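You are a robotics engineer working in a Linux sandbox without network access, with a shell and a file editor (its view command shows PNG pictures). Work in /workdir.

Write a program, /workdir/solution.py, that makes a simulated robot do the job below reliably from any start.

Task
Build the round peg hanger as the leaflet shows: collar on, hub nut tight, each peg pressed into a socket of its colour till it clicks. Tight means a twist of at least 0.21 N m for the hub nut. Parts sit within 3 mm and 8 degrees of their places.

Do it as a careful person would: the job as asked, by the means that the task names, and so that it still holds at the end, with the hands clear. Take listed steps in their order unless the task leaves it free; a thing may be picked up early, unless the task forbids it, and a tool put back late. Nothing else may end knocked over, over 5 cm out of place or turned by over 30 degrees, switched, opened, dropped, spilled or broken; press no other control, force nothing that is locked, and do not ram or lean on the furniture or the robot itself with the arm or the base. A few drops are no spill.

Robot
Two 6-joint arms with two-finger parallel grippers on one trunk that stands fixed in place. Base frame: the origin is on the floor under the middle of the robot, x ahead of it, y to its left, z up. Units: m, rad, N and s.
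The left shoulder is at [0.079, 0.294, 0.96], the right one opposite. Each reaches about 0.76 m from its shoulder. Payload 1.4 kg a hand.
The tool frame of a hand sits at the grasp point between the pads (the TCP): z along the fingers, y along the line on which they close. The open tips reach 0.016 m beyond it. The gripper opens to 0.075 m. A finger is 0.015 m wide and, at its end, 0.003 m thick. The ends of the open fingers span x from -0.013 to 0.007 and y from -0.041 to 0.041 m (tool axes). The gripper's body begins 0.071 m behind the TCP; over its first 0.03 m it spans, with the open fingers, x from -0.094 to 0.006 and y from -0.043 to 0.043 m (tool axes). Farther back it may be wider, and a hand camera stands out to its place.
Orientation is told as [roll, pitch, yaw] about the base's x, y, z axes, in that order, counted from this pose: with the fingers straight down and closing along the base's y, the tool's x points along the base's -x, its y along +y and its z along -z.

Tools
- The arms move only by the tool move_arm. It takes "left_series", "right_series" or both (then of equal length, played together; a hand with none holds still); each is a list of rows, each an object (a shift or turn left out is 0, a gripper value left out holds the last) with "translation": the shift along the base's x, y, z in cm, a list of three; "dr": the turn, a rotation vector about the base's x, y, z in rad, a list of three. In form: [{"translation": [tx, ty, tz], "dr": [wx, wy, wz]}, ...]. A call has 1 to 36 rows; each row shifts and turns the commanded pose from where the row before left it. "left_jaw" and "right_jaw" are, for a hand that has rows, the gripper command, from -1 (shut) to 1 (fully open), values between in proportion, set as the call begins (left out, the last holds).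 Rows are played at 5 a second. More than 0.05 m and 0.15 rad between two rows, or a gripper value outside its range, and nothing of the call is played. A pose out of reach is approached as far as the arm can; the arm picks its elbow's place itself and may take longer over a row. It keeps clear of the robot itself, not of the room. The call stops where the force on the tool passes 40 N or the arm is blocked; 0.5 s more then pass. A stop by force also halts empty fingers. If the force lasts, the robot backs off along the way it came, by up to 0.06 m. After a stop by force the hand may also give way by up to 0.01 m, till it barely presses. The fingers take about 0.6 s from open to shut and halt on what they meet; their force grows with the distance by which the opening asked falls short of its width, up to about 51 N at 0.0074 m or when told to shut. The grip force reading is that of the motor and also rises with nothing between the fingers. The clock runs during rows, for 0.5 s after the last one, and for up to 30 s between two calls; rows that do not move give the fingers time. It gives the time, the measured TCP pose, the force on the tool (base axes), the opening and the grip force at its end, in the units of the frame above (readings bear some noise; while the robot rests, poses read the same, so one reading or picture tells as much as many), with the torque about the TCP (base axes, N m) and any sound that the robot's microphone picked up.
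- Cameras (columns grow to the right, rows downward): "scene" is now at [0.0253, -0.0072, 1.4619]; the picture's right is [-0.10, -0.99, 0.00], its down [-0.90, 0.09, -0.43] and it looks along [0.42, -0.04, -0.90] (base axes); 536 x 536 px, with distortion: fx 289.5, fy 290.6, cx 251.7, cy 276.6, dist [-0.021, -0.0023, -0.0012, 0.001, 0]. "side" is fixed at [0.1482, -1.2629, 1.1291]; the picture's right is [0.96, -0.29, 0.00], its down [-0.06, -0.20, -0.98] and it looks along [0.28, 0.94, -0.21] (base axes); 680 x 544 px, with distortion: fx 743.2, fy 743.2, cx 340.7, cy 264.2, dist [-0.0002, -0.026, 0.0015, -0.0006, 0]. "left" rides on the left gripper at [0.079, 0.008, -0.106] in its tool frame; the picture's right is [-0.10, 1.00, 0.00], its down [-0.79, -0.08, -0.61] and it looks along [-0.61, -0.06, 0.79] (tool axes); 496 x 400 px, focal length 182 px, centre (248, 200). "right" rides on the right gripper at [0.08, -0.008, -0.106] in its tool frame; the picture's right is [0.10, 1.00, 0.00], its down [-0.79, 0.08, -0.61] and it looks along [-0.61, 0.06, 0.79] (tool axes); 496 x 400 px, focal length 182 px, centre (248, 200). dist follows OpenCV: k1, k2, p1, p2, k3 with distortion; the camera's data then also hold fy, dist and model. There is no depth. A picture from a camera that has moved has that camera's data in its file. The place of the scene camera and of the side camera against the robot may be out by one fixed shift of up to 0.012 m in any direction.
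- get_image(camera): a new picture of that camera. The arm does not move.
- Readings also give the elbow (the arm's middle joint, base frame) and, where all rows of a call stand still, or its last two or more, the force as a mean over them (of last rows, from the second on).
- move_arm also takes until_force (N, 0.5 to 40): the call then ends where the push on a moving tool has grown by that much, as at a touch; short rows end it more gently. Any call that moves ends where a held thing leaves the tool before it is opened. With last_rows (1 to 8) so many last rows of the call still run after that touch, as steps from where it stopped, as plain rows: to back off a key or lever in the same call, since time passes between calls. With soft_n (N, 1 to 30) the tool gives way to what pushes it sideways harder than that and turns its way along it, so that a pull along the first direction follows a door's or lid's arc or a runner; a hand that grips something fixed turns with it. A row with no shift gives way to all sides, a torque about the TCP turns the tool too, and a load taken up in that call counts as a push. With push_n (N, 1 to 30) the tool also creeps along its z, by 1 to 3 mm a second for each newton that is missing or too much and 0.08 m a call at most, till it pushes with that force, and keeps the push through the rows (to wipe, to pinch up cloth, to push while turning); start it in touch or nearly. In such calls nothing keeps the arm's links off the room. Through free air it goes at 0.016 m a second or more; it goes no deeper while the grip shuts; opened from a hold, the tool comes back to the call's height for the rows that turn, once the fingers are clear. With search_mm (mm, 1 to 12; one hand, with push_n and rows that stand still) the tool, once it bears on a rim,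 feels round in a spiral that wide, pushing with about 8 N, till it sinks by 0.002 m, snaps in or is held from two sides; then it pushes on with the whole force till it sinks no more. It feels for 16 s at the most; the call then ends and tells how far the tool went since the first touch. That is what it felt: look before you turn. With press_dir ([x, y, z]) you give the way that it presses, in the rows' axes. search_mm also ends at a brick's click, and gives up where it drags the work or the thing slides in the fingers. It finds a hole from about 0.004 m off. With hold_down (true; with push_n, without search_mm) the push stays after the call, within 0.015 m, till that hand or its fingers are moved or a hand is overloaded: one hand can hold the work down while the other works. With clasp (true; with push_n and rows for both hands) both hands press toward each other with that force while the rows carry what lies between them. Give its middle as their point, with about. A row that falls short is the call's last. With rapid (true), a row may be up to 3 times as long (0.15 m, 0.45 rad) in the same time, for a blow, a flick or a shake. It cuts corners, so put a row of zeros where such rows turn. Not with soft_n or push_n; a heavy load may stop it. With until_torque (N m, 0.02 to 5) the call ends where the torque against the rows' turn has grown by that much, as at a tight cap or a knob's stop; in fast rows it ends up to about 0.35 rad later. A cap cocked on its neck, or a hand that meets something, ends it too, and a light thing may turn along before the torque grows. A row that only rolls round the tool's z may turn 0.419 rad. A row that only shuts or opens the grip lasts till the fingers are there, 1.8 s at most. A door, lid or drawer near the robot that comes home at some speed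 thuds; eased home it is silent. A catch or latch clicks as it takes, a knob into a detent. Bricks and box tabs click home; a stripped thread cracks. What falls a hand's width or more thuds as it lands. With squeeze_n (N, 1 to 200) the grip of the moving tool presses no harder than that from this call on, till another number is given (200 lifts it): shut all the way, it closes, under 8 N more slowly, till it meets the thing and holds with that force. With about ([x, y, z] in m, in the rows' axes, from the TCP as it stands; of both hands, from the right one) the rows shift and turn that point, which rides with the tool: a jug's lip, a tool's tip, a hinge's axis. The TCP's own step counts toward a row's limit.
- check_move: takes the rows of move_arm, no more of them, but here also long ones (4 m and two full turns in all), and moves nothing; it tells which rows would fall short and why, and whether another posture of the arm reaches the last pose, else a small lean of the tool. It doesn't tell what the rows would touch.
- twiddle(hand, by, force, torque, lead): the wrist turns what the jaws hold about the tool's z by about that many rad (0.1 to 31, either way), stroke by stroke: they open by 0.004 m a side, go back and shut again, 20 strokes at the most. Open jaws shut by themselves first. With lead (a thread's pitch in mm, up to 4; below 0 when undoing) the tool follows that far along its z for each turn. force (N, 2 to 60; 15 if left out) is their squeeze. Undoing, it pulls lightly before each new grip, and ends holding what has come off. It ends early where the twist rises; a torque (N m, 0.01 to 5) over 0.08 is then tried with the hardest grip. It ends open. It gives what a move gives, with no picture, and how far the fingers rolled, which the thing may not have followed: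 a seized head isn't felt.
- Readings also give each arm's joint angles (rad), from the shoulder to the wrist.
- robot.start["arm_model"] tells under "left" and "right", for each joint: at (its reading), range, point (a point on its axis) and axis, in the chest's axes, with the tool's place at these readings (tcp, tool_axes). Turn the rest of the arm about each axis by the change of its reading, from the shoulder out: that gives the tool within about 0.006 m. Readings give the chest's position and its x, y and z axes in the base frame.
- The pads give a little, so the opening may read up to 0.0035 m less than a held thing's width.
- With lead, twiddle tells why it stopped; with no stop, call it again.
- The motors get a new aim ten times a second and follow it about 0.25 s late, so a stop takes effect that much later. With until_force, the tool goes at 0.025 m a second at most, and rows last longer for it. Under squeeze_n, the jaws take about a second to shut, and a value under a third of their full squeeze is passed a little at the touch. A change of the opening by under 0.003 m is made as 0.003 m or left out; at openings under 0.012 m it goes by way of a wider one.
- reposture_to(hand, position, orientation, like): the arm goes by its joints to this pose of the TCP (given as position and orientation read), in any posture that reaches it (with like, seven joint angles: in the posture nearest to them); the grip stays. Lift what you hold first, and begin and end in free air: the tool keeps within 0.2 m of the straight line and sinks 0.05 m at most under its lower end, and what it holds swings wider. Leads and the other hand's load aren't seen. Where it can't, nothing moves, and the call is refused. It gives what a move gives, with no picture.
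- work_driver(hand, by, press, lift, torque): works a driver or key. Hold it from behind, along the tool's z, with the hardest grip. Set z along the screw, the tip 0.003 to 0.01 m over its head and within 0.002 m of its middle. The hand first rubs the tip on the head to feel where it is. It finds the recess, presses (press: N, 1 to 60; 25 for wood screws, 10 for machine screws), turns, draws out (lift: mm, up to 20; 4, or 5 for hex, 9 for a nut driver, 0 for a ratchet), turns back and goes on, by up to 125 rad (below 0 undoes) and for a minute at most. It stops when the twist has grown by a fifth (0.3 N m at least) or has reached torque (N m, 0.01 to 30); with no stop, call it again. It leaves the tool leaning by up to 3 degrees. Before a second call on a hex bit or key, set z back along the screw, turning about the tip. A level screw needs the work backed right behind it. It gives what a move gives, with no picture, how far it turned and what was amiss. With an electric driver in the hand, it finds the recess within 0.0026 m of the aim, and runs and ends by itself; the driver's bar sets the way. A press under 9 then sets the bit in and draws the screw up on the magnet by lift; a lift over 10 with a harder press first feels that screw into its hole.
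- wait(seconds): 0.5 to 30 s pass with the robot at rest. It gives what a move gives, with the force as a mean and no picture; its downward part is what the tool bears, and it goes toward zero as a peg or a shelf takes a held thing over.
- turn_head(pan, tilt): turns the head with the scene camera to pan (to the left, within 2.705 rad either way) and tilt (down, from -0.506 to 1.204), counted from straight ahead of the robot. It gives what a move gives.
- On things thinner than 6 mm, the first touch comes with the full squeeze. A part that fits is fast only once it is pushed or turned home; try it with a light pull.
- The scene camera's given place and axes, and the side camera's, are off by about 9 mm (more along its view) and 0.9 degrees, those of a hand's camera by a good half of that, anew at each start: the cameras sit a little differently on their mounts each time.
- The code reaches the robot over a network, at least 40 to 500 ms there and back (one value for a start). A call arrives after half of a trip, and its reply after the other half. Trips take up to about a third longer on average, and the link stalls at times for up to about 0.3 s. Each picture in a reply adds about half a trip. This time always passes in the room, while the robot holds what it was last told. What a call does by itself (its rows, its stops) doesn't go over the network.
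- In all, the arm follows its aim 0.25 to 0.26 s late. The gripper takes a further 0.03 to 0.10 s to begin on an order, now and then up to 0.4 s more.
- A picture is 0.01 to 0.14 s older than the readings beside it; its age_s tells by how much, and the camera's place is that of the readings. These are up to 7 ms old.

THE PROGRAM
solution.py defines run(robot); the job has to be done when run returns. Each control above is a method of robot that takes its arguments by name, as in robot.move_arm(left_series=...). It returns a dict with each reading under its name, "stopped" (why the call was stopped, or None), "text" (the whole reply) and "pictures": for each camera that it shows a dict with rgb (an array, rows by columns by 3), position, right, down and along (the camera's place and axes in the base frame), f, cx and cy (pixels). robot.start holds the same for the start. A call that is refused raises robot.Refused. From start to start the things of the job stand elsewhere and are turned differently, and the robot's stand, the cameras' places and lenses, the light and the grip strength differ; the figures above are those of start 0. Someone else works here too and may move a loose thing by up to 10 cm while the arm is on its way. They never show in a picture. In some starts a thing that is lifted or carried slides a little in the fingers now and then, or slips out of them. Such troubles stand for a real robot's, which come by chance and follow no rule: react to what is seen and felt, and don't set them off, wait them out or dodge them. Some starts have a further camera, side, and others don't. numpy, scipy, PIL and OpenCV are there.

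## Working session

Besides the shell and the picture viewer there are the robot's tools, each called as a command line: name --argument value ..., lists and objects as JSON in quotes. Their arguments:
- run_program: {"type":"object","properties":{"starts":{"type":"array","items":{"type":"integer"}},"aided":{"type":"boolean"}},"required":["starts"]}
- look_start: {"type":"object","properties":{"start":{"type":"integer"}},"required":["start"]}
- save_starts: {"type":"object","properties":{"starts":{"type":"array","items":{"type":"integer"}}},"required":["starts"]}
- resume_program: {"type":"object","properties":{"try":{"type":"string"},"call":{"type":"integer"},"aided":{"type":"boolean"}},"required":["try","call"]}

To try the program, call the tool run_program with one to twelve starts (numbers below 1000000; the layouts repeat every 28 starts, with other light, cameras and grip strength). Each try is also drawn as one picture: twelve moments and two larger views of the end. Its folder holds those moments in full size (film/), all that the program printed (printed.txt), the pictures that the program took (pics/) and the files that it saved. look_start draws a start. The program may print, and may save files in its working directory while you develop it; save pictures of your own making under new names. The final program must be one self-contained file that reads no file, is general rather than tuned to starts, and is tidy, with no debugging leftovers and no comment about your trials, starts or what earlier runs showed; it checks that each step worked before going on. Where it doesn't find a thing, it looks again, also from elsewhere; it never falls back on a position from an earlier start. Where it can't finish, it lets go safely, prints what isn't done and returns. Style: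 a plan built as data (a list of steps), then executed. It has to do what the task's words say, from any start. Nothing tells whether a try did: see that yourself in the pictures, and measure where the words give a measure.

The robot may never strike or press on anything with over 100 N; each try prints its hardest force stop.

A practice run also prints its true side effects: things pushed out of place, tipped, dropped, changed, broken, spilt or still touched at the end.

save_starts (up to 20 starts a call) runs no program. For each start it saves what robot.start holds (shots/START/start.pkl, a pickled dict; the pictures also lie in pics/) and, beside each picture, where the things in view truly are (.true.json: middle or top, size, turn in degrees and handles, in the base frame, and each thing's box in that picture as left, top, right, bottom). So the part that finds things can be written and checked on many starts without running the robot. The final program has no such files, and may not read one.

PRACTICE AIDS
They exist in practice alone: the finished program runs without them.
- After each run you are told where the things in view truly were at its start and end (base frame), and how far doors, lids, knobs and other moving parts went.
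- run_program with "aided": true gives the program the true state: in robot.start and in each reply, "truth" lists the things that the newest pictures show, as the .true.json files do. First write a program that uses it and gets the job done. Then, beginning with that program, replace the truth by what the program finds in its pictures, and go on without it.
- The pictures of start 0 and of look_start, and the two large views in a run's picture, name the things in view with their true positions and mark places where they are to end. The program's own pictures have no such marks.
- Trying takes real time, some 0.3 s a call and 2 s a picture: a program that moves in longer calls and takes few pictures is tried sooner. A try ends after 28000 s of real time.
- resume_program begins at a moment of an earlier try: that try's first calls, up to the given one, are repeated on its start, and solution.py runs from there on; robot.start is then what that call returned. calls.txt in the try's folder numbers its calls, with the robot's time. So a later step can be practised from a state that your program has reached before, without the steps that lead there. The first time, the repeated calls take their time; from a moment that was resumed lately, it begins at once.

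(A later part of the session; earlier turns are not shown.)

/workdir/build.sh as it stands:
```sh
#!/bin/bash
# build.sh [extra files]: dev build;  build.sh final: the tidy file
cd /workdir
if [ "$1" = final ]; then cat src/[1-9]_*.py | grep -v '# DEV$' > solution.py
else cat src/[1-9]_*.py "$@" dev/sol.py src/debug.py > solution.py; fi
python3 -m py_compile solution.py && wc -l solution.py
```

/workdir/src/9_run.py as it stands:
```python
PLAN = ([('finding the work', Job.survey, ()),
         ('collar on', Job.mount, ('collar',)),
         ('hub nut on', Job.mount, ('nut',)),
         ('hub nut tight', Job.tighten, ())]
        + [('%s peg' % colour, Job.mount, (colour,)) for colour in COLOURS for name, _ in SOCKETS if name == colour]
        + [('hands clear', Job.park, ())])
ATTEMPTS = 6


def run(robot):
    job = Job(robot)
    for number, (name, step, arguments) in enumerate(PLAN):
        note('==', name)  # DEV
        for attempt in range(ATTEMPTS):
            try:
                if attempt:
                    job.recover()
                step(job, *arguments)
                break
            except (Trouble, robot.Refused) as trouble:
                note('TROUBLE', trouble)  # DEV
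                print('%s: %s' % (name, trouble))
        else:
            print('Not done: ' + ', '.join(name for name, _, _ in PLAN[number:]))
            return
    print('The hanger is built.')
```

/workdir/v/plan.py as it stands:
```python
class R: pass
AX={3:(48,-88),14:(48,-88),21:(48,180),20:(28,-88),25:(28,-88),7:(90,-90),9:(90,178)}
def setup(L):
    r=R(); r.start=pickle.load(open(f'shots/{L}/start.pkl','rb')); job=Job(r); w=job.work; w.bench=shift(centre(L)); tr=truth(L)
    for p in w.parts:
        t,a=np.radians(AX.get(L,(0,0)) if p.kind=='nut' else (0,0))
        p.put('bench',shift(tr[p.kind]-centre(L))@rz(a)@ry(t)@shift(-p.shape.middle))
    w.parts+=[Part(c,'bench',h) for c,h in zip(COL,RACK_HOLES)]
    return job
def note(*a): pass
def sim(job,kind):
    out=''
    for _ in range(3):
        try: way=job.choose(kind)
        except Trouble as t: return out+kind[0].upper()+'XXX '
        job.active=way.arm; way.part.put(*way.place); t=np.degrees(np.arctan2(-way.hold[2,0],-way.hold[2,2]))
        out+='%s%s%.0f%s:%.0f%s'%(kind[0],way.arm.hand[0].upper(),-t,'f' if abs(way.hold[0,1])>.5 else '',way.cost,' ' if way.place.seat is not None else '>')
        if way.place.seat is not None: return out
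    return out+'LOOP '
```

```bash
cd /workdir && ./build.sh
```

```text
1545 solution.py
```

run_program --starts '[57,69]' --aided true

```text
start 57: the program ran to its end; ended at 978 s after 872 calls; force stops 0; side effects: hanger peg11 is still touched; hanger peg8 does not stay where it was left; hanger peg2 does not stay where it was left; hanger peg16 does not stay where it was left; hanger peg14 does not stay where it was left; hanger frame does not stay where it was left; picture: runs/018_start57/film.png
truly, at the start (base frame, m): hub collar middle [0.313, 0.073, 0.756], turned 147.0 degrees; hub nut middle [0.483, -0.267, 0.756], turned -72.0 degrees; hanger peg middle [0.315, 0.122, 0.785], turned -90.0 degrees; hanger peg middle [0.315, -0.377, 0.785], turned -90.0 degrees; hanger peg middle [0.395, 0.232, 0.785], turned -90.0 degrees; hanger peg middle [0.315, 0.177, 0.785], turned -90.0 degrees; hanger peg middle [0.315, -0.432, 0.785], turned -90.0 degrees; hanger peg middle [0.395, 0.122, 0.785], turned -90.0 degrees; hanger peg middle [0.315, 0.232, 0.785], turned -90.0 degrees; hanger peg middle [0.315, -0.322, 0.785], turned -90.0 degrees; hanger peg middle [0.395, -0.377, 0.785], turned -90.0 degrees; hanger peg middle [0.395, 0.177, 0.785], turned -90.0 degrees; hanger peg middle [0.395, -0.432, 0.785], turned -90.0 degrees; hanger peg middle [0.395, -0.322, 0.785], turned -90.0 degrees; large hanger peg middle [0.475, 0.122, 0.792], turned -90.0 degrees; large hanger peg middle [0.475, 0.177, 0.792], turned -90.0 degrees
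truly, at the end (base frame, m): hub collar middle [0.407, -0.281, 0.833], turned -77.0 degrees; hub nut middle [0.411, -0.279, 0.848], turned -129.0 degrees; hanger peg middle [0.535, -0.297, 0.82], turned -95.0 degrees; hanger peg middle [0.463, -0.396, 0.858], turned -96.0 degrees; hanger peg middle [0.395, 0.232, 0.785], turned -90.0 degrees; hanger peg middle [0.4, -0.403, 0.878], turned -95.0 degrees; hanger peg middle [0.525, -0.232, 0.812], turned -91.0 degrees; hanger peg middle [0.395, 0.122, 0.785], turned -90.0 degrees; hanger peg middle [0.291, -0.259, 0.887], turned -96.0 degrees; hanger peg middle [0.364, -0.16, 0.849], turned -95.0 degrees; hanger peg middle [0.395, -0.377, 0.785], turned -90.0 degrees; hanger peg middle [0.426, -0.153, 0.829], turned -95.0 degrees; hanger peg middle [0.293, -0.326, 0.901], turned -89.0 degrees; hanger peg middle [0.386, -0.31, 0.786], turned -88.0 degrees; large hanger peg middle [0.422, -0.21, 0.847], turned -99.0 degrees; large hanger peg middle [0.475, -0.252, 0.838], turned -100.0 degrees
red peg: the left camera does not make out the work
red peg: the left camera does not make out the work
red peg: the left camera does not make out the work
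red peg: the left camera does not make out the work
yellow peg: the right camera does not make out the work
yellow peg: the right camera does not make out the work
yellow peg: the right camera does not make out the work
yellow peg: the right camera does not make out the work
yellow peg: the right camera does not make out the work
yellow peg: the right camera does not make out the work
Not done: yellow peg, blue peg, blue peg, blue peg, blue peg, hands clear
calls 872 sim s 978.0 real s 1930

start 69: the program ran to its end; ended at 795 s after 738 calls; force stops 0; side effects: hanger peg7 is still touched; picture: runs/018_start69/film.png
truly, at the start (base frame, m): hub collar middle [0.311, 0.048, 0.756], turned -42.0 degrees; hub nut middle [0.304, -0.506, 0.756], turned 131.0 degrees; hanger peg middle [0.365, 0.072, 0.785], turned -90.0 degrees; hanger peg middle [0.365, -0.427, 0.785], turned -90.0 degrees; hanger peg middle [0.445, 0.182, 0.785], turned -90.0 degrees; hanger peg middle [0.365, 0.127, 0.785], turned -90.0 degrees; hanger peg middle [0.365, -0.482, 0.785], turned -90.0 degrees; hanger peg middle [0.445, 0.072, 0.785], turned -90.0 degrees; hanger peg middle [0.365, 0.182, 0.785], turned -90.0 degrees; hanger peg middle [0.365, -0.372, 0.785], turned -90.0 degrees; hanger peg middle [0.445, -0.427, 0.785], turned -90.0 degrees; hanger peg middle [0.445, 0.127, 0.785], turned -90.0 degrees; hanger peg middle [0.445, -0.482, 0.785], turned -90.0 degrees; hanger peg middle [0.445, -0.372, 0.785], turned -90.0 degrees; large hanger peg middle [0.525, 0.072, 0.792], turned -90.0 degrees; large hanger peg middle [0.525, 0.127, 0.792], turned -90.0 degrees
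truly, at the end (base frame, m): hub collar middle [0.4, -0.182, 0.756], turned 47.0 degrees; hub nut middle [0.424, -0.139, 0.784], turned -154.0 degrees; hanger peg middle [0.365, 0.072, 0.785], turned -90.0 degrees; hanger peg middle [0.365, -0.427, 0.785], turned -90.0 degrees; hanger peg middle [0.445, 0.182, 0.785], turned -90.0 degrees; hanger peg middle [0.423, -0.267, 0.789], turned -94.0 degrees; hanger peg middle [0.365, -0.482, 0.785], turned -90.0 degrees; hanger peg middle [0.445, 0.072, 0.785], turned -90.0 degrees; hanger peg middle [0.435, 0.017, 0.759], turned -87.0 degrees; hanger peg middle [0.365, -0.372, 0.785], turned -90.0 degrees; hanger peg middle [0.445, -0.427, 0.785], turned -90.0 degrees; hanger peg middle [0.552, -0.139, 0.789], turned -93.0 degrees; hanger peg middle [0.445, -0.482, 0.785], turned -90.0 degrees; hanger peg middle [0.445, -0.372, 0.785], turned -90.0 degrees; large hanger peg middle [0.482, -0.173, 0.797], turned -91.0 degrees; large hanger peg middle [0.424, -0.071, 0.797], turned -96.0 degrees
red peg: the left camera does not make out the work
red peg: the left camera does not make out the work
red peg: the red part does not go in
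red peg: the red part does not go in
red peg: the red part does not go in
red peg: the red part does not go in
Not done: red peg, red peg, yellow peg, yellow peg, yellow peg, yellow peg, blue peg, blue peg, blue peg, blue peg, hands clear
calls 738 sim s 794.7 real s 1558
```

```bash
cd /workdir
sed -i 's/  */ /g' runs/018_start*/notes.txt; awk '/== hub nut tight/{exit}{print}' runs/018_start57/notes.txt | cut -c1-150
```

```text
 0 0 == finding the work
 4 4 bench [388.4 -91.2 730.2 0. 0. 7.5] cnyyyrrrybbbrbwwwwww
 6 8 mounts [3.4 3.3 2.9 3.5 3.3 2.5] [88.9 86.3]
 7 8 look 0 [508 482] [604 616] jump [ 0.9 7. -17.3] wheel [ 0.2 -0.4 1.4]
 10 16 mounts [ 7.6 -4. -5.1 7.4 -4. -4.6] [88.1 74.4]
 11 16 look 0 [504 86] [570 132] jump [ -1.1 17.4 -18.9] wheel [ 0.1 -0.2 0.8]
 11 16 == collar on
 13 19 look 0 [726 115] [789 142] jump [ 0.6 0.6 -1.3] wheel [-0. -0.1 0.3]
 13 19 find collar [-92. 252.] fit 0.24 [-76.7 271.4 16.1] axis [21. 79.2 57.4]
 13 19 find collar [-80. 172.] fit 0.63 [-76.9 172.8 7.5] axis [ -1.7 0.8 100. ]
 13 19 way collar left cost 1.7 [-76.7 172.8 -0.5] to wheel 0 tilt 20 hold [ 2.4 0. 17.6]
 15 23 look 0 [744 133] [831 207] jump [ 2. 0.4 -2.4] wheel [ 0.3 -0.4 -0.6]
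 15 23 again fit 0.52 [ -0.5 -0.5 -0.1 -25.6 17.5 0.2]
 17 25 look 0 [710 85] [787 111] jump [0.8 2. 0.5] wheel [ 0.3 -0.1 1.3]
 17 25 again fit 0.36 [ 0.1 -0.5 -0.3 -38.9 15.7 0.3]
 19 27 nudge [ 0.1 -2.3 -1.7] -> [ 0.2 -1.9 -1.8]
 20 28 nudge [ 0.2 -1.9 -1.8] -> [ 0.1 -1.8 -1.7]
 21 29 nudge [ 0.1 -1.8 -1.7] -> [ 0.1 -1.4 -1.9]
 22 30 grip width 29.2 [-1.2 -0.1 1.3 -2.6 -1.8 -0.6]
 23 30 look 0 [542 52 37] [590 73 56] jump [-0.9 -0.7 0.1] wheel [-0.5 0. -4.5] [-0.2 -0.1 -0.4 -2.8 4.4 -0. ]
 26 36 look 0 [771 818 34] [865 899 54] jump [ 0.9 -0.9 -3.5] wheel [-0.1 0. -0.1] [ -0.4 -0.6 1.3 -8.6 -23.1 0.1]
 28 38 look 0 [ 406 1008 26] [ 436 1120 44] jump [1.1 1.1 1. ] wheel [-0.1 -0. -0.1] [ 0. 0.1 0.5 -4.3 -20.6 0. ]
 28 38 miss [-0.9 1. -9.5] [ 4.3 -19.6 2.6]
 29 39 nudge [-0.9 1. -9.5] -> [ 0.4 -1.2 0.6]
 30 40 nudge [ 0.4 -1.2 0.6] -> [-0.2 -1.1 2.3]
 31 40 look 0 [ 325 1021 30] [ 337 1163 40] jump [-0.1 1. -1.1] wheel [-0. -0. -0.] [ 0.2 -0.1 -0.4 -5.4 -2.6 -0. ]
 31 40 miss [ 1. -1.9 3.7] [-14.3 -12.2 -6.6]
 32 41 nudge [ 1. -1.9 3.7] -> [-1.3 1.4 1.2]
 33 42 nudge [-1.3 1.4 1.2] -> [-0.2 0.9 1.1]
 34 42 look 0 [ 355 1047 25] [ 359 1151 36] jump [ 0.2 -0.5 0.1] wheel [-0.1 0. 0.3] [-0. 0. 0.3 -1.6 1. -0. ]
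 34 42 miss [0.2 1.4 0.9] [-10. 15.2 -10.5]
 35 43 nudge [0.2 1.4 0.9] -> [-0.5 0.9 0.6]
 36 44 nudge [-0.5 0.9 0.6] -> [-0.4 0.7 0.9]
 37 44 look 0 [ 364 1052 27] [ 375 1156 40] jump [ 0.1 -0.3 0.2] wheel [-0.1 0. 0.2] [ 0. -0. -0.2 -4.4 1.3 -0. ]
 37 44 miss [0.4 0.6 0.8] [-16.8 19.4 -16.5]
 38 45 nudge [0.4 0.6 0.8] -> [-0.5 -0.6 0.8]
 39 46 nudge [-0.5 -0.6 0.8] -> [ 0.3 -1.2 1.2]
 40 46 look 0 [ 361 1037 25] [ 384 1138 38] jump [ 0.1 -0.1 -0.3] wheel [-0.1 -0. 0. ] [-0. -0. -0. -2.7 3. -0. ]
 40 46 miss [ 1.1 -1.5 1.3] [-30.5 21.5 -21.5]
 41 47 nudge [ 1.1 -1.5 1.3] -> [ 0.1 -1.1 1.2]
 42 48 nudge [ 0.1 -1.1 1.2] -> [ 0.7 -0.2 1.9]
 43 51 press 4.0 [-4.0, 2.8, 14.4] [ -4.3 5.9 -26.9]
 44 51 look 0 [ 339 1035 20] [ 356 1143 39] jump [-0.7 -0.2 4.7] wheel [-0.1 -0. -0.1] [ 0. -0.1 -0. -2.9 -3.9 0. ]
 44 51 pressed [-1.4 6.6 31.6]
 46 52 look 0 [ 369 1030 23] [ 387 1136 43] jump [-3.5 -1.6 -0.8] wheel [-0.1 0. 0. ] [-0.1 0. 0.1 -4.9 0.1 0. ]
 46 52 slide 0.5 0.5918367346938775 [ 0.6 0.2 1.1 -6.1 -95.6 -2.4]
 46 52 miss [ 7.1 -1.1 -5.8] [-13. -11.6 12.6]
 47 53 nudge [ 7.1 -1.1 -5.8] -> [-1. 4.6 -3.9]
 48 54 nudge [-1. 4.6 -3.9] -> [ 1. -1.8 3.3]
 49 54 look 0 [ 317 1024 30] [ 333 1154 39] jump [0.8 0. 1.2] wheel [-0.1 0. -0.3] [-0. -0.2 0.1 -1.2 -0.5 -0. ]
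 49 54 miss [ 1.3 -2. 1.9] [ -8.6 -20.4 -0.1]
 50 55 nudge [ 1.3 -2. 1.9] -> [-1.8 1.2 -1.6]
 51 56 nudge [-1.8 1.2 -1.6] -> [ 0.5 1.6 -0.7]
 52 56 look 0 [ 321 1022 27] [ 331 1162 43] jump [ 0.3 -0. -0.4] wheel [-0.1 -0.1 -0.3] [ 0. 0. -0. -4.4 -3.2 0. ]
 52 56 miss [ 1.1 1.3 -0.5] [ 7.5 -27.8 -13.7]
 53 57 nudge [ 1.1 1.3 -0.5] -> [-0.4 1.8 -2. ]
 54 58 nudge [-0.4 1.8 -2. ] -> [ 0.1 -0.1 -0.2]
 55 58 look 0 [ 323 1009 23] [ 340 1150 35] jump [-0.3 0. 0.4] wheel [-0.1 -0. -0.4] [-0.2 0. 0.9 -0.5 -3. 0. ]
 55 58 miss [ 0.8 -0.3 -1.4] [ -3.9 -40.4 -14.2]
 56 59 nudge [ 0.8 -0.3 -1.4] -> [-0.8 -0.7 -1.3]
 57 60 nudge [-0.8 -0.7 -1.3] -> [-0.3 -0.2 -0.3]
 58 60 look 0 [ 315 1011 26] [ 329 1150 37] jump [ 0.1 0.2 -0.1] wheel [-0.1 -0.1 -0.5] [-0. -0.1 -0. 1.4 2.2 -0. ]
 58 60 miss [ 0.4 -0.3 -0.5] [ -2.6 -46.4 -7.2]
 59 63 press 4.0 [-0.5, 1.4, 5.9] [1.2 0.4 1. ]
 60 63 look 0 [ 49 1019 19] [ 50 1236 38] jump [1.7 2.1 2. ] wheel [-0.3 0.7 0.7] [-0.2 0.4 0.2 -2.7 -3.7 -0. ]
 60 63 pressed [-0.5 -1.1 1.3]
 63 66 look 0 [ 267 1099 24] [ 277 1230 36] jump [-0.2 0.4 -1.1] wheel [-0.1 0.6 -0.5] [-0. 0. -1.2 -0. -0. -0. ]
 63 66 seat collar 0 high 0.1 support 0.62
 63 66 == hub nut on
 65 72 look 0 [372 487] [429 593] jump [-0.2 0.2 1.9] wheel [ 0.2 0.9 -1.2]
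 65 72 find nut [-168. -520.] fit 0.25 [-160.9 -530.7 5.7] axis [ 51.2 -85.8 -2.7]
 65 72 find nut [ 92. -168.] fit 0.73 [ 92.8 -167.1 7.9] axis [ 1.7 1.8 100. ]
 65 72 way nut right cost 0.7 [ 92.7 -167.3 -0.1] to wheel 1 tilt 0 hold [-0. 0. 18.]
 68 86 look 0 [542 401] [576 493] jump [-0.9 2.3 0.2] wheel [-0.3 1.1 -0.2]
 68 86 again fit 0.70 [ 0.2 -0. 0.6 10.3 -12.7 0.4]
 70 88 look 0 [550 253] [592 315] jump [1.1 1.4 1.4] wheel [-0.5 1. -0.2]
 70 88 again fit 0.75 [ 1. -0.3 -1.1 -33.8 -47.1 -0.5]
 72 90 nudge [ 2.2 -0.1 -1.3] -> [ 2.1 0.1 -1.3]
 73 91 nudge [ 2.1 0.1 -1.3] -> [ 2.1 0.2 -1.5]
 74 92 nudge [ 2.1 0.2 -1.5] -> [ 2.1 0.2 -1.4]
 75 94 grip width 27.0 [-0.5 -0.2 1.2 5.7 0.9 8.9]
 76 94 look 0 [448 214 7] [511 280 53] jump [-0.9 -0.1 -1.8] wheel [-0.4 0.8 0.7] [-0.7 -0.5 -0.5 0.4 -0.5 0. ]
 79 99 look 0 [507 835 40] [ 557 1052 48] jump [-0.1 -3.4 -2. ] wheel [-0. 1.1 -0.5] [ 2.7 0.8 0.1 -12.2 39.3 0.1]
 81 101 look 0 [ 318 1038 36] [ 340 1194 50] jump [ 0.4 -1. 0.5] wheel [0.1 0.9 0.1] [-0.4 -0.5 0.7 0.5 -6.7 0. ]
 81 101 miss [ 3.4 0.8 -8.8] [-3.2 -2.8 -7.4]
 82 102 nudge [ 3.4 0.8 -8.8] -> [-1.6 -2.2 -0.8]
 83 103 nudge [-1.6 -2.2 -0.8] -> [0.3 0.9 1.6]
 84 103 look 0 [ 261 1071 39] [ 270 1214 47] jump [0.1 0.6 0.1] wheel [ 0.1 0.9 -0.3] [-0.4 -0.1 0.5 8.8 -8.7 0. ]
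 84 103 miss [1. 1.2 1.7] [-7.6 10.4 -0.5]
 85 104 nudge [1. 1.2 1.7] -> [0.4 0.2 2.4]
 86 105 nudge [0.4 0.2 2.4] -> [1.2 1.1 3.4]
 87 105 look 0 [ 256 1071 40] [ 267 1208 51] jump [-0.2 0.3 -0. ] wheel [ 0.1 0.7 -0.2] [ 0.1 0.1 -0. 3.5 -0.4 0. ]
 87 105 miss [2. 1.3 3.7] [-9.6 6.6 6.8]
 88 106 nudge [2. 1.3 3.7] -> [-0.5 -0.8 0.3]
 89 107 nudge [-0.5 -0.8 0.3] -> [-0.6 0.2 -2.9]
 90 107 look 0 [ 272 1071 34] [ 290 1211 47] jump [-0.3 0.1 -0.6] wheel [ 0. 0.9 -0.6] [ 0. 0. 0.1 -2.5 -0.5 -0. ]
 90 107 miss [ 0.2 1.1 -2.1] [-13.8 22.4 -5.6]
 91 108 nudge [ 0.2 1.1 -2.1] -> [-1.8 -1. -2.4]
 92 109 nudge [-1.8 -1. -2.4] -> [ 1.6 -0. 0.2]
 93 109 look 0 [ 278 1070 35] [ 291 1211 50] jump [ 1.2 -0.2 0.9] wheel [ 0. 1. -0.3] [-0.2 0.2 0.1 11. 2. -0. ]
 93 109 miss [2.3 1.3 0.2] [-21.8 13.1 12.9]
 94 110 nudge [2.3 1.3 0.2] -> [-1.6 -0.6 0.8]
 95 111 nudge [-1.6 -0.6 0.8] -> [1.6 0.9 0.3]
 96 112 press 4.0 [-3.3, -2.1, 9.5] [ 2.4 0.5 -7.8]
 97 112 look 0 [ 261 1081 40] [ 268 1230 50] jump [-0.9 -0.4 0.3] wheel [ 0. 0.7 -0.5] [ 0.3 0. -0.3 4. -1.1 0. ]
 97 112 pressed [-3.7 0.7 7.5]
 99 114 look 0 [ 303 1046 33] [ 321 1197 50] jump [-3.2 0.9 -3.9] wheel [-0. 1. -0.7] [ 0.1 0.1 -0. 5.1 -0.8 -0. ]
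 99 114 miss [ 2.4 1.8 -6.2] [-3.3 -3.2 2.2]
100 115 nudge [ 2.4 1.8 -6.2] -> [-1.1 -0.8 0.7]
101 116 nudge [-1.1 -0.8 0.7] -> [-0.9 -0.4 0.5]
102 116 look 0 [ 268 1071 39] [ 283 1207 51] jump [1.2 0.6 3.4] wheel [ 0. 1. -0.3] [ 0.2 0.2 -0.3 7.9 1.1 -0. ]
102 116 miss [-1.9 -0.9 -2.1] [-16.2 3.8 4. ]
103 117 nudge [-1.9 -0.9 -2.1] -> [-0.8 -0.6 -1.4]
104 118 nudge [-0.8 -0.6 -1.4] -> [-0.2 -0.7 -0.3]
105 118 look 0 [ 264 1072 38] [ 274 1213 50] jump [ 0.7 -0.4 0.1] wheel [ 0. 1.1 -0.5] [ -0.1 -0.2 0.2 -2.3 -17.1 -0.1]
105 118 miss [-0.3 0.4 -0.5] [-17.3 11.3 6. ]
106 120 press 4.0 [-0.9, -1.4, 6.8] [ 0.3 -1.8 1.4]
107 120 look 0 [ 209 1135 44] [ 211 1252 50] jump [ 0.7 -1.4 0.5] wheel [-0.7 0.5 0. ] [ 0.1 0.3 0. 4.7 -4.8 0. ]
107 120 pressed [-0. 0.2 -1.2]
110 122 look 0 [ 321 1010 43] [ 344 1170 48] jump [ 0.2 -1.1 -0.5] wheel [-0.8 0.6 -0.3] [ 0. -0. 1.1 0. -0. 0. ]
110 122 seat nut 1 high -0.1 support 0.84
```

```bash
cd /workdir && wc -l src/*.py && cat src/5_arm.py
```

```text
  145 src/1_geometry.py
  141 src/2_shapes.py
  255 src/3_vision.py
  215 src/4_work.py
  170 src/5_arm.py
   69 src/6_plan.py
  158 src/7_job.py
  281 src/8_job.py
   26 src/9_run.py
   77 src/debug.py
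 1537 total
# ---------------------------------------------------------------- moving an arm

STIFFNESS = np.array([80.0, 80, 80, 10, 10, 10])
# A joint's give under load, in the motor and behind it; and how far friction holds it back.
GIVE = 1 / STIFFNESS + 1 / np.array([2000.0, 2000, 2000, 80, 80, 80])
LAG = np.array([4.0, 11, 10, 6, 7, 6]) / 1000
BACKLASH = np.array([0.004, 0, 0, 0, 0, 0])
ROW_SHIFT, ROW_TURN, MOST_ROWS = 0.046, 0.14, 36
SPARE_STRETCH = 0.003


class Arm:
    """One arm: its command (aim), its readings (q) and what its camera has told about their error."""

    def __init__(self, robot, hand):
        self.robot, self.hand = robot, hand
        self.take(robot.start)
        self.aim, self.in_step, self.opening, self.heard = self.q.copy(), False, FULL_OPENING, ''
        self.lag, self.way = np.array([LAG, LAG]), np.zeros(6)
        self.offset, self.bend, self.checked, self.failed_at = np.zeros(3), np.zeros(6), False, []
        self.mount = self.told_mount = inv(View(robot.start['pictures'][hand]).told) @ read_pose(robot.start, hand)

    def take(self, reply):
        self.reply = reply
        self.q = inverse(self.hand, read_pose(reply, self.hand))[0]
        self.width = reply[self.hand + '_width']

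    def view(self):
        view = View(self.robot.get_image(camera=self.hand)['pictures'][self.hand])
        self.q = inverse(self.hand, view.told @ self.told_mount)[0]
        return view

    def fit_mount(self, view):
        """How far the camera sits off its told place on the hand, from the open fingers' outline, and how far to trust that."""
        def scene(poses):
            return [(finger_solids(self.width), poses[0], [0]), (HAND_BODY, poses[0], [])], poses
        steps = spread(0.0135, 0.0015)
        start = self.told_mount @ match_outline(view, scene([self.told_mount])[0], 0, self.told_mount, grid(steps, steps, steps, [0], [0], [0]))[0]
        (mount,), found, sought = fit_poses(view, scene, [start], [[0.004] * 3 + [0.002] * 3], (3, 2.5, 2, 2), [self.told_mount])
        return untwist(inv(self.told_mount) @ mount), (found[0] / (sought[0] + 1)) ** 8

    def find_mount(self):
        fits, weights = zip(self.fit_mount(View(self.robot.start['pictures'][self.hand])), self.fit_mount(self.view()))
        note('mounts', np.array(fits)[:, :3].ravel() * 1000, np.array(weights) ** .125 * 100)  # DEV
        self.mount = self.told_mount @ twist(np.average(fits, axis=0, weights=np.add(weights, 1e-9)))

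    def tool(self, q=None):
        """The tool's true pose."""
        return shift(self.offset) @ forward(self.hand, (self.q if q is None else q) + self.bend)

    def motors(self, T):
        """The readings at which the tool truly is at T, and the stretch that is then left over."""
        q, spare = inverse(self.hand, shift(-self.offset) @ T, SPARE_STRETCH)
        return q - self.bend, spare

    def correct(self, T):
        """Takes in that the tool truly is at T."""
        forearm = joint_frames(self.hand, self.q * [1, 1, 1, 0, 0, 0])[-1]
        self.bend[3:] = wrist_angles(inv(forearm) @ T @ inv(FLANGE)) - self.q[3:]
        self.offset = self.offset + T[:3, 3] - self.tool()[:3, 3]
        self.checked = True

    def give(self, q, force, point):
        """How far the commands must lead the joints for a point of the tool to press down with this force."""
        return -force * jacobian(self.hand, q + self.bend, point)[..., 2] * GIVE

    def play(self, aims, opening=None):
        """Plays joint commands as rows, and raises Trouble if they were not followed to the end."""
        self.opening = self.opening if opening is None else opening
        steps, last, self.heard = [], self.aim, ''
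        for aim in np.clip(aims, LOW + 0.02, HIGH - 0.02):
            x = step_between(forward(self.hand, last), forward(self.hand, aim))
            count = int(max(norm(x[:3]) / ROW_SHIFT, norm(x[3:]) / ROW_TURN)) + 1
            steps += list(np.linspace(last, aim, count + 1)[1:])
            last = aim
        for i in range(0, len(steps), MOST_ROWS):
            some = steps[i:i + MOST_ROWS]
            poses = forward(self.hand, np.array([self.aim] + some))
            rows = [{'translation': (100 * x[:3]).tolist(), 'dr': x[3:].tolist()} for x in map(step_between, poses, poses[1:])]
            self.take(self.robot.move_arm(**{self.hand + '_series': rows, self.hand + '_jaw': 2 * self.opening / FULL_OPENING - 1}))
            self.aim = some[-1]
            self.heard += self.reply.get('heard', '')
            fault = self.reply['stopped'] or next((key for key in self.reply if 'out of reach' in key), None)
            if fault:
                self.aim, self.in_step = self.q.copy(), False
                raise Trouble(fault)

    def grip(self, opening):
        self.play([self.aim] * 3, opening)

    def let_go(self, opening):
        self.play([self.q] * 3, opening)

    def twist_felt(self):
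        return self.reply[self.hand + '_ft_torque'][2]

    def jump(self, T):
        """Goes to a pose by the joints, which also puts the robot's command in step with the aim."""
        q = self.motors(T)[0]
        T = forward(self.hand, q)
        angles = Rotation.from_matrix((T @ DOWN)[:3, :3]).as_euler('xyz')
        self.take(self.robot.reposture_to(hand=self.hand, position=T[:3, 3].tolist(), orientation=angles.tolist()))
        self.aim, self.in_step = (self.q.copy(), False) if self.reply['stopped'] else (q, True)

    def line(self, A, B, step, straight=True):
        """Tool poses along a move that starts and ends gently: straight, or as the joints swing."""
        qa, qb = self.motors(A)[0], self.motors(B)[0]
        count = int(1.4 * max(norm(B[:3, 3] - A[:3, 3]) / step, np.abs(qb - qa)[3:].max() / 0.13)) + 1
        t = np.arange(1, count + 1)[:, None] / count
        t = t - 0.4 * np.sin(2 * np.pi * t) / (2 * np.pi)
        poses = self.tool(qa + (qb - qa) * t)
        if straight:
            poses[:, :3, 3] = A[:3, 3] + (B[:3, 3] - A[:3, 3]) * t
        return poses

    def led(self, path):
        """Commands for a path of joint angles, each joint led by what its friction holds back."""
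        aims, last, lead = [], self.q, np.clip(self.aim - self.q, -self.lag[0], self.lag[1])
        for q in path:
            moves = np.abs(q - last) > 0.0004
            self.way = np.where(moves, np.sign(q - last), self.way)
            lead = np.where(moves, np.where(self.way > 0, self.lag[1], -self.lag[0]), lead)
            aims.append(q + lead)
            last = np.where(moves, q, last)
        return np.array(aims)

    def glide(self, path, opening=None):
        """Follows a path of joint angles through free air, and learns the friction from where it ends."""
        moved = np.abs(np.array(path) - self.q).max(0) > 0.001
        self.play(self.led(path), opening)
        for j in np.flatnonzero(moved):
            side = int(self.way[j] > 0)
            seen = np.clip(self.way[j] * (self.aim[j] - self.q[j]), 0.3 * LAG[j], 2.5 * LAG[j])
            self.lag[side, j] += 0.7 * (seen - self.lag[side, j])

    def travel(self, poses, opening=None, step=0.04):
        path = np.vstack([self.line(A, B, step) for A, B in zip([self.tool()] + poses, poses)])
        self.glide(self.motors(path)[0], opening)

    def miss(self, T, point):
        return apply(T, point) - apply(self.tool(), point)

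    def nudge(self, T, point, height=0.001):
        """One short move that brings a point of the tool to where T puts it. Joints that would do more harm than good stay put."""
        goal = self.motors(T)[0]
        J = jacobian(self.hand, goal + self.bend, point) / [0.0003, 0.0003, height, 0.02, 0.02, 0.03]
        used = np.array(list(itertools.product((0, 1), repeat=6)))
        A = used[:, :, None] * J
        left = (goal - self.q) @ J
        steps = np.linalg.solve(A @ A.swapaxes(1, 2) + np.eye(6), (A @ left)[..., None])[..., 0]
        doubt = np.where(np.sign(steps) == self.way, 0.15 * LAG, 0.35 * LAG + BACKLASH) * used
        step = steps[np.argmin(((steps @ J - left) ** 2).sum(1) + doubt ** 2 @ (J ** 2).sum(1))]
        count = int(norm(self.miss(T, point)) / 0.012) + 1
        self.glide(np.linspace(self.q, self.q + step, count + 1)[1:])

    def settle(self, T, point, across, height, tries=4):
        """Nudges till the point is within the given distances of its place, as far as the readings tell."""
        for _ in range(tries):
            miss = self.miss(T, point)
            if norm(miss[:2]) < across and abs(miss[2]) < height:
                return
            self.nudge(T, point, height / 1.5)
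            note('nudge', miss * 1000, '->', self.miss(T, point) * 1000)  # DEV

    def press(self, poses, forces, point, opening=None):
        """Moves through tool poses while a point of the tool bears down with the given forces."""
        path = self.motors(np.array(poses))[0]
        self.play(self.led(path) + self.give(path, np.reshape(forces, (-1, 1)), point), opening)
```

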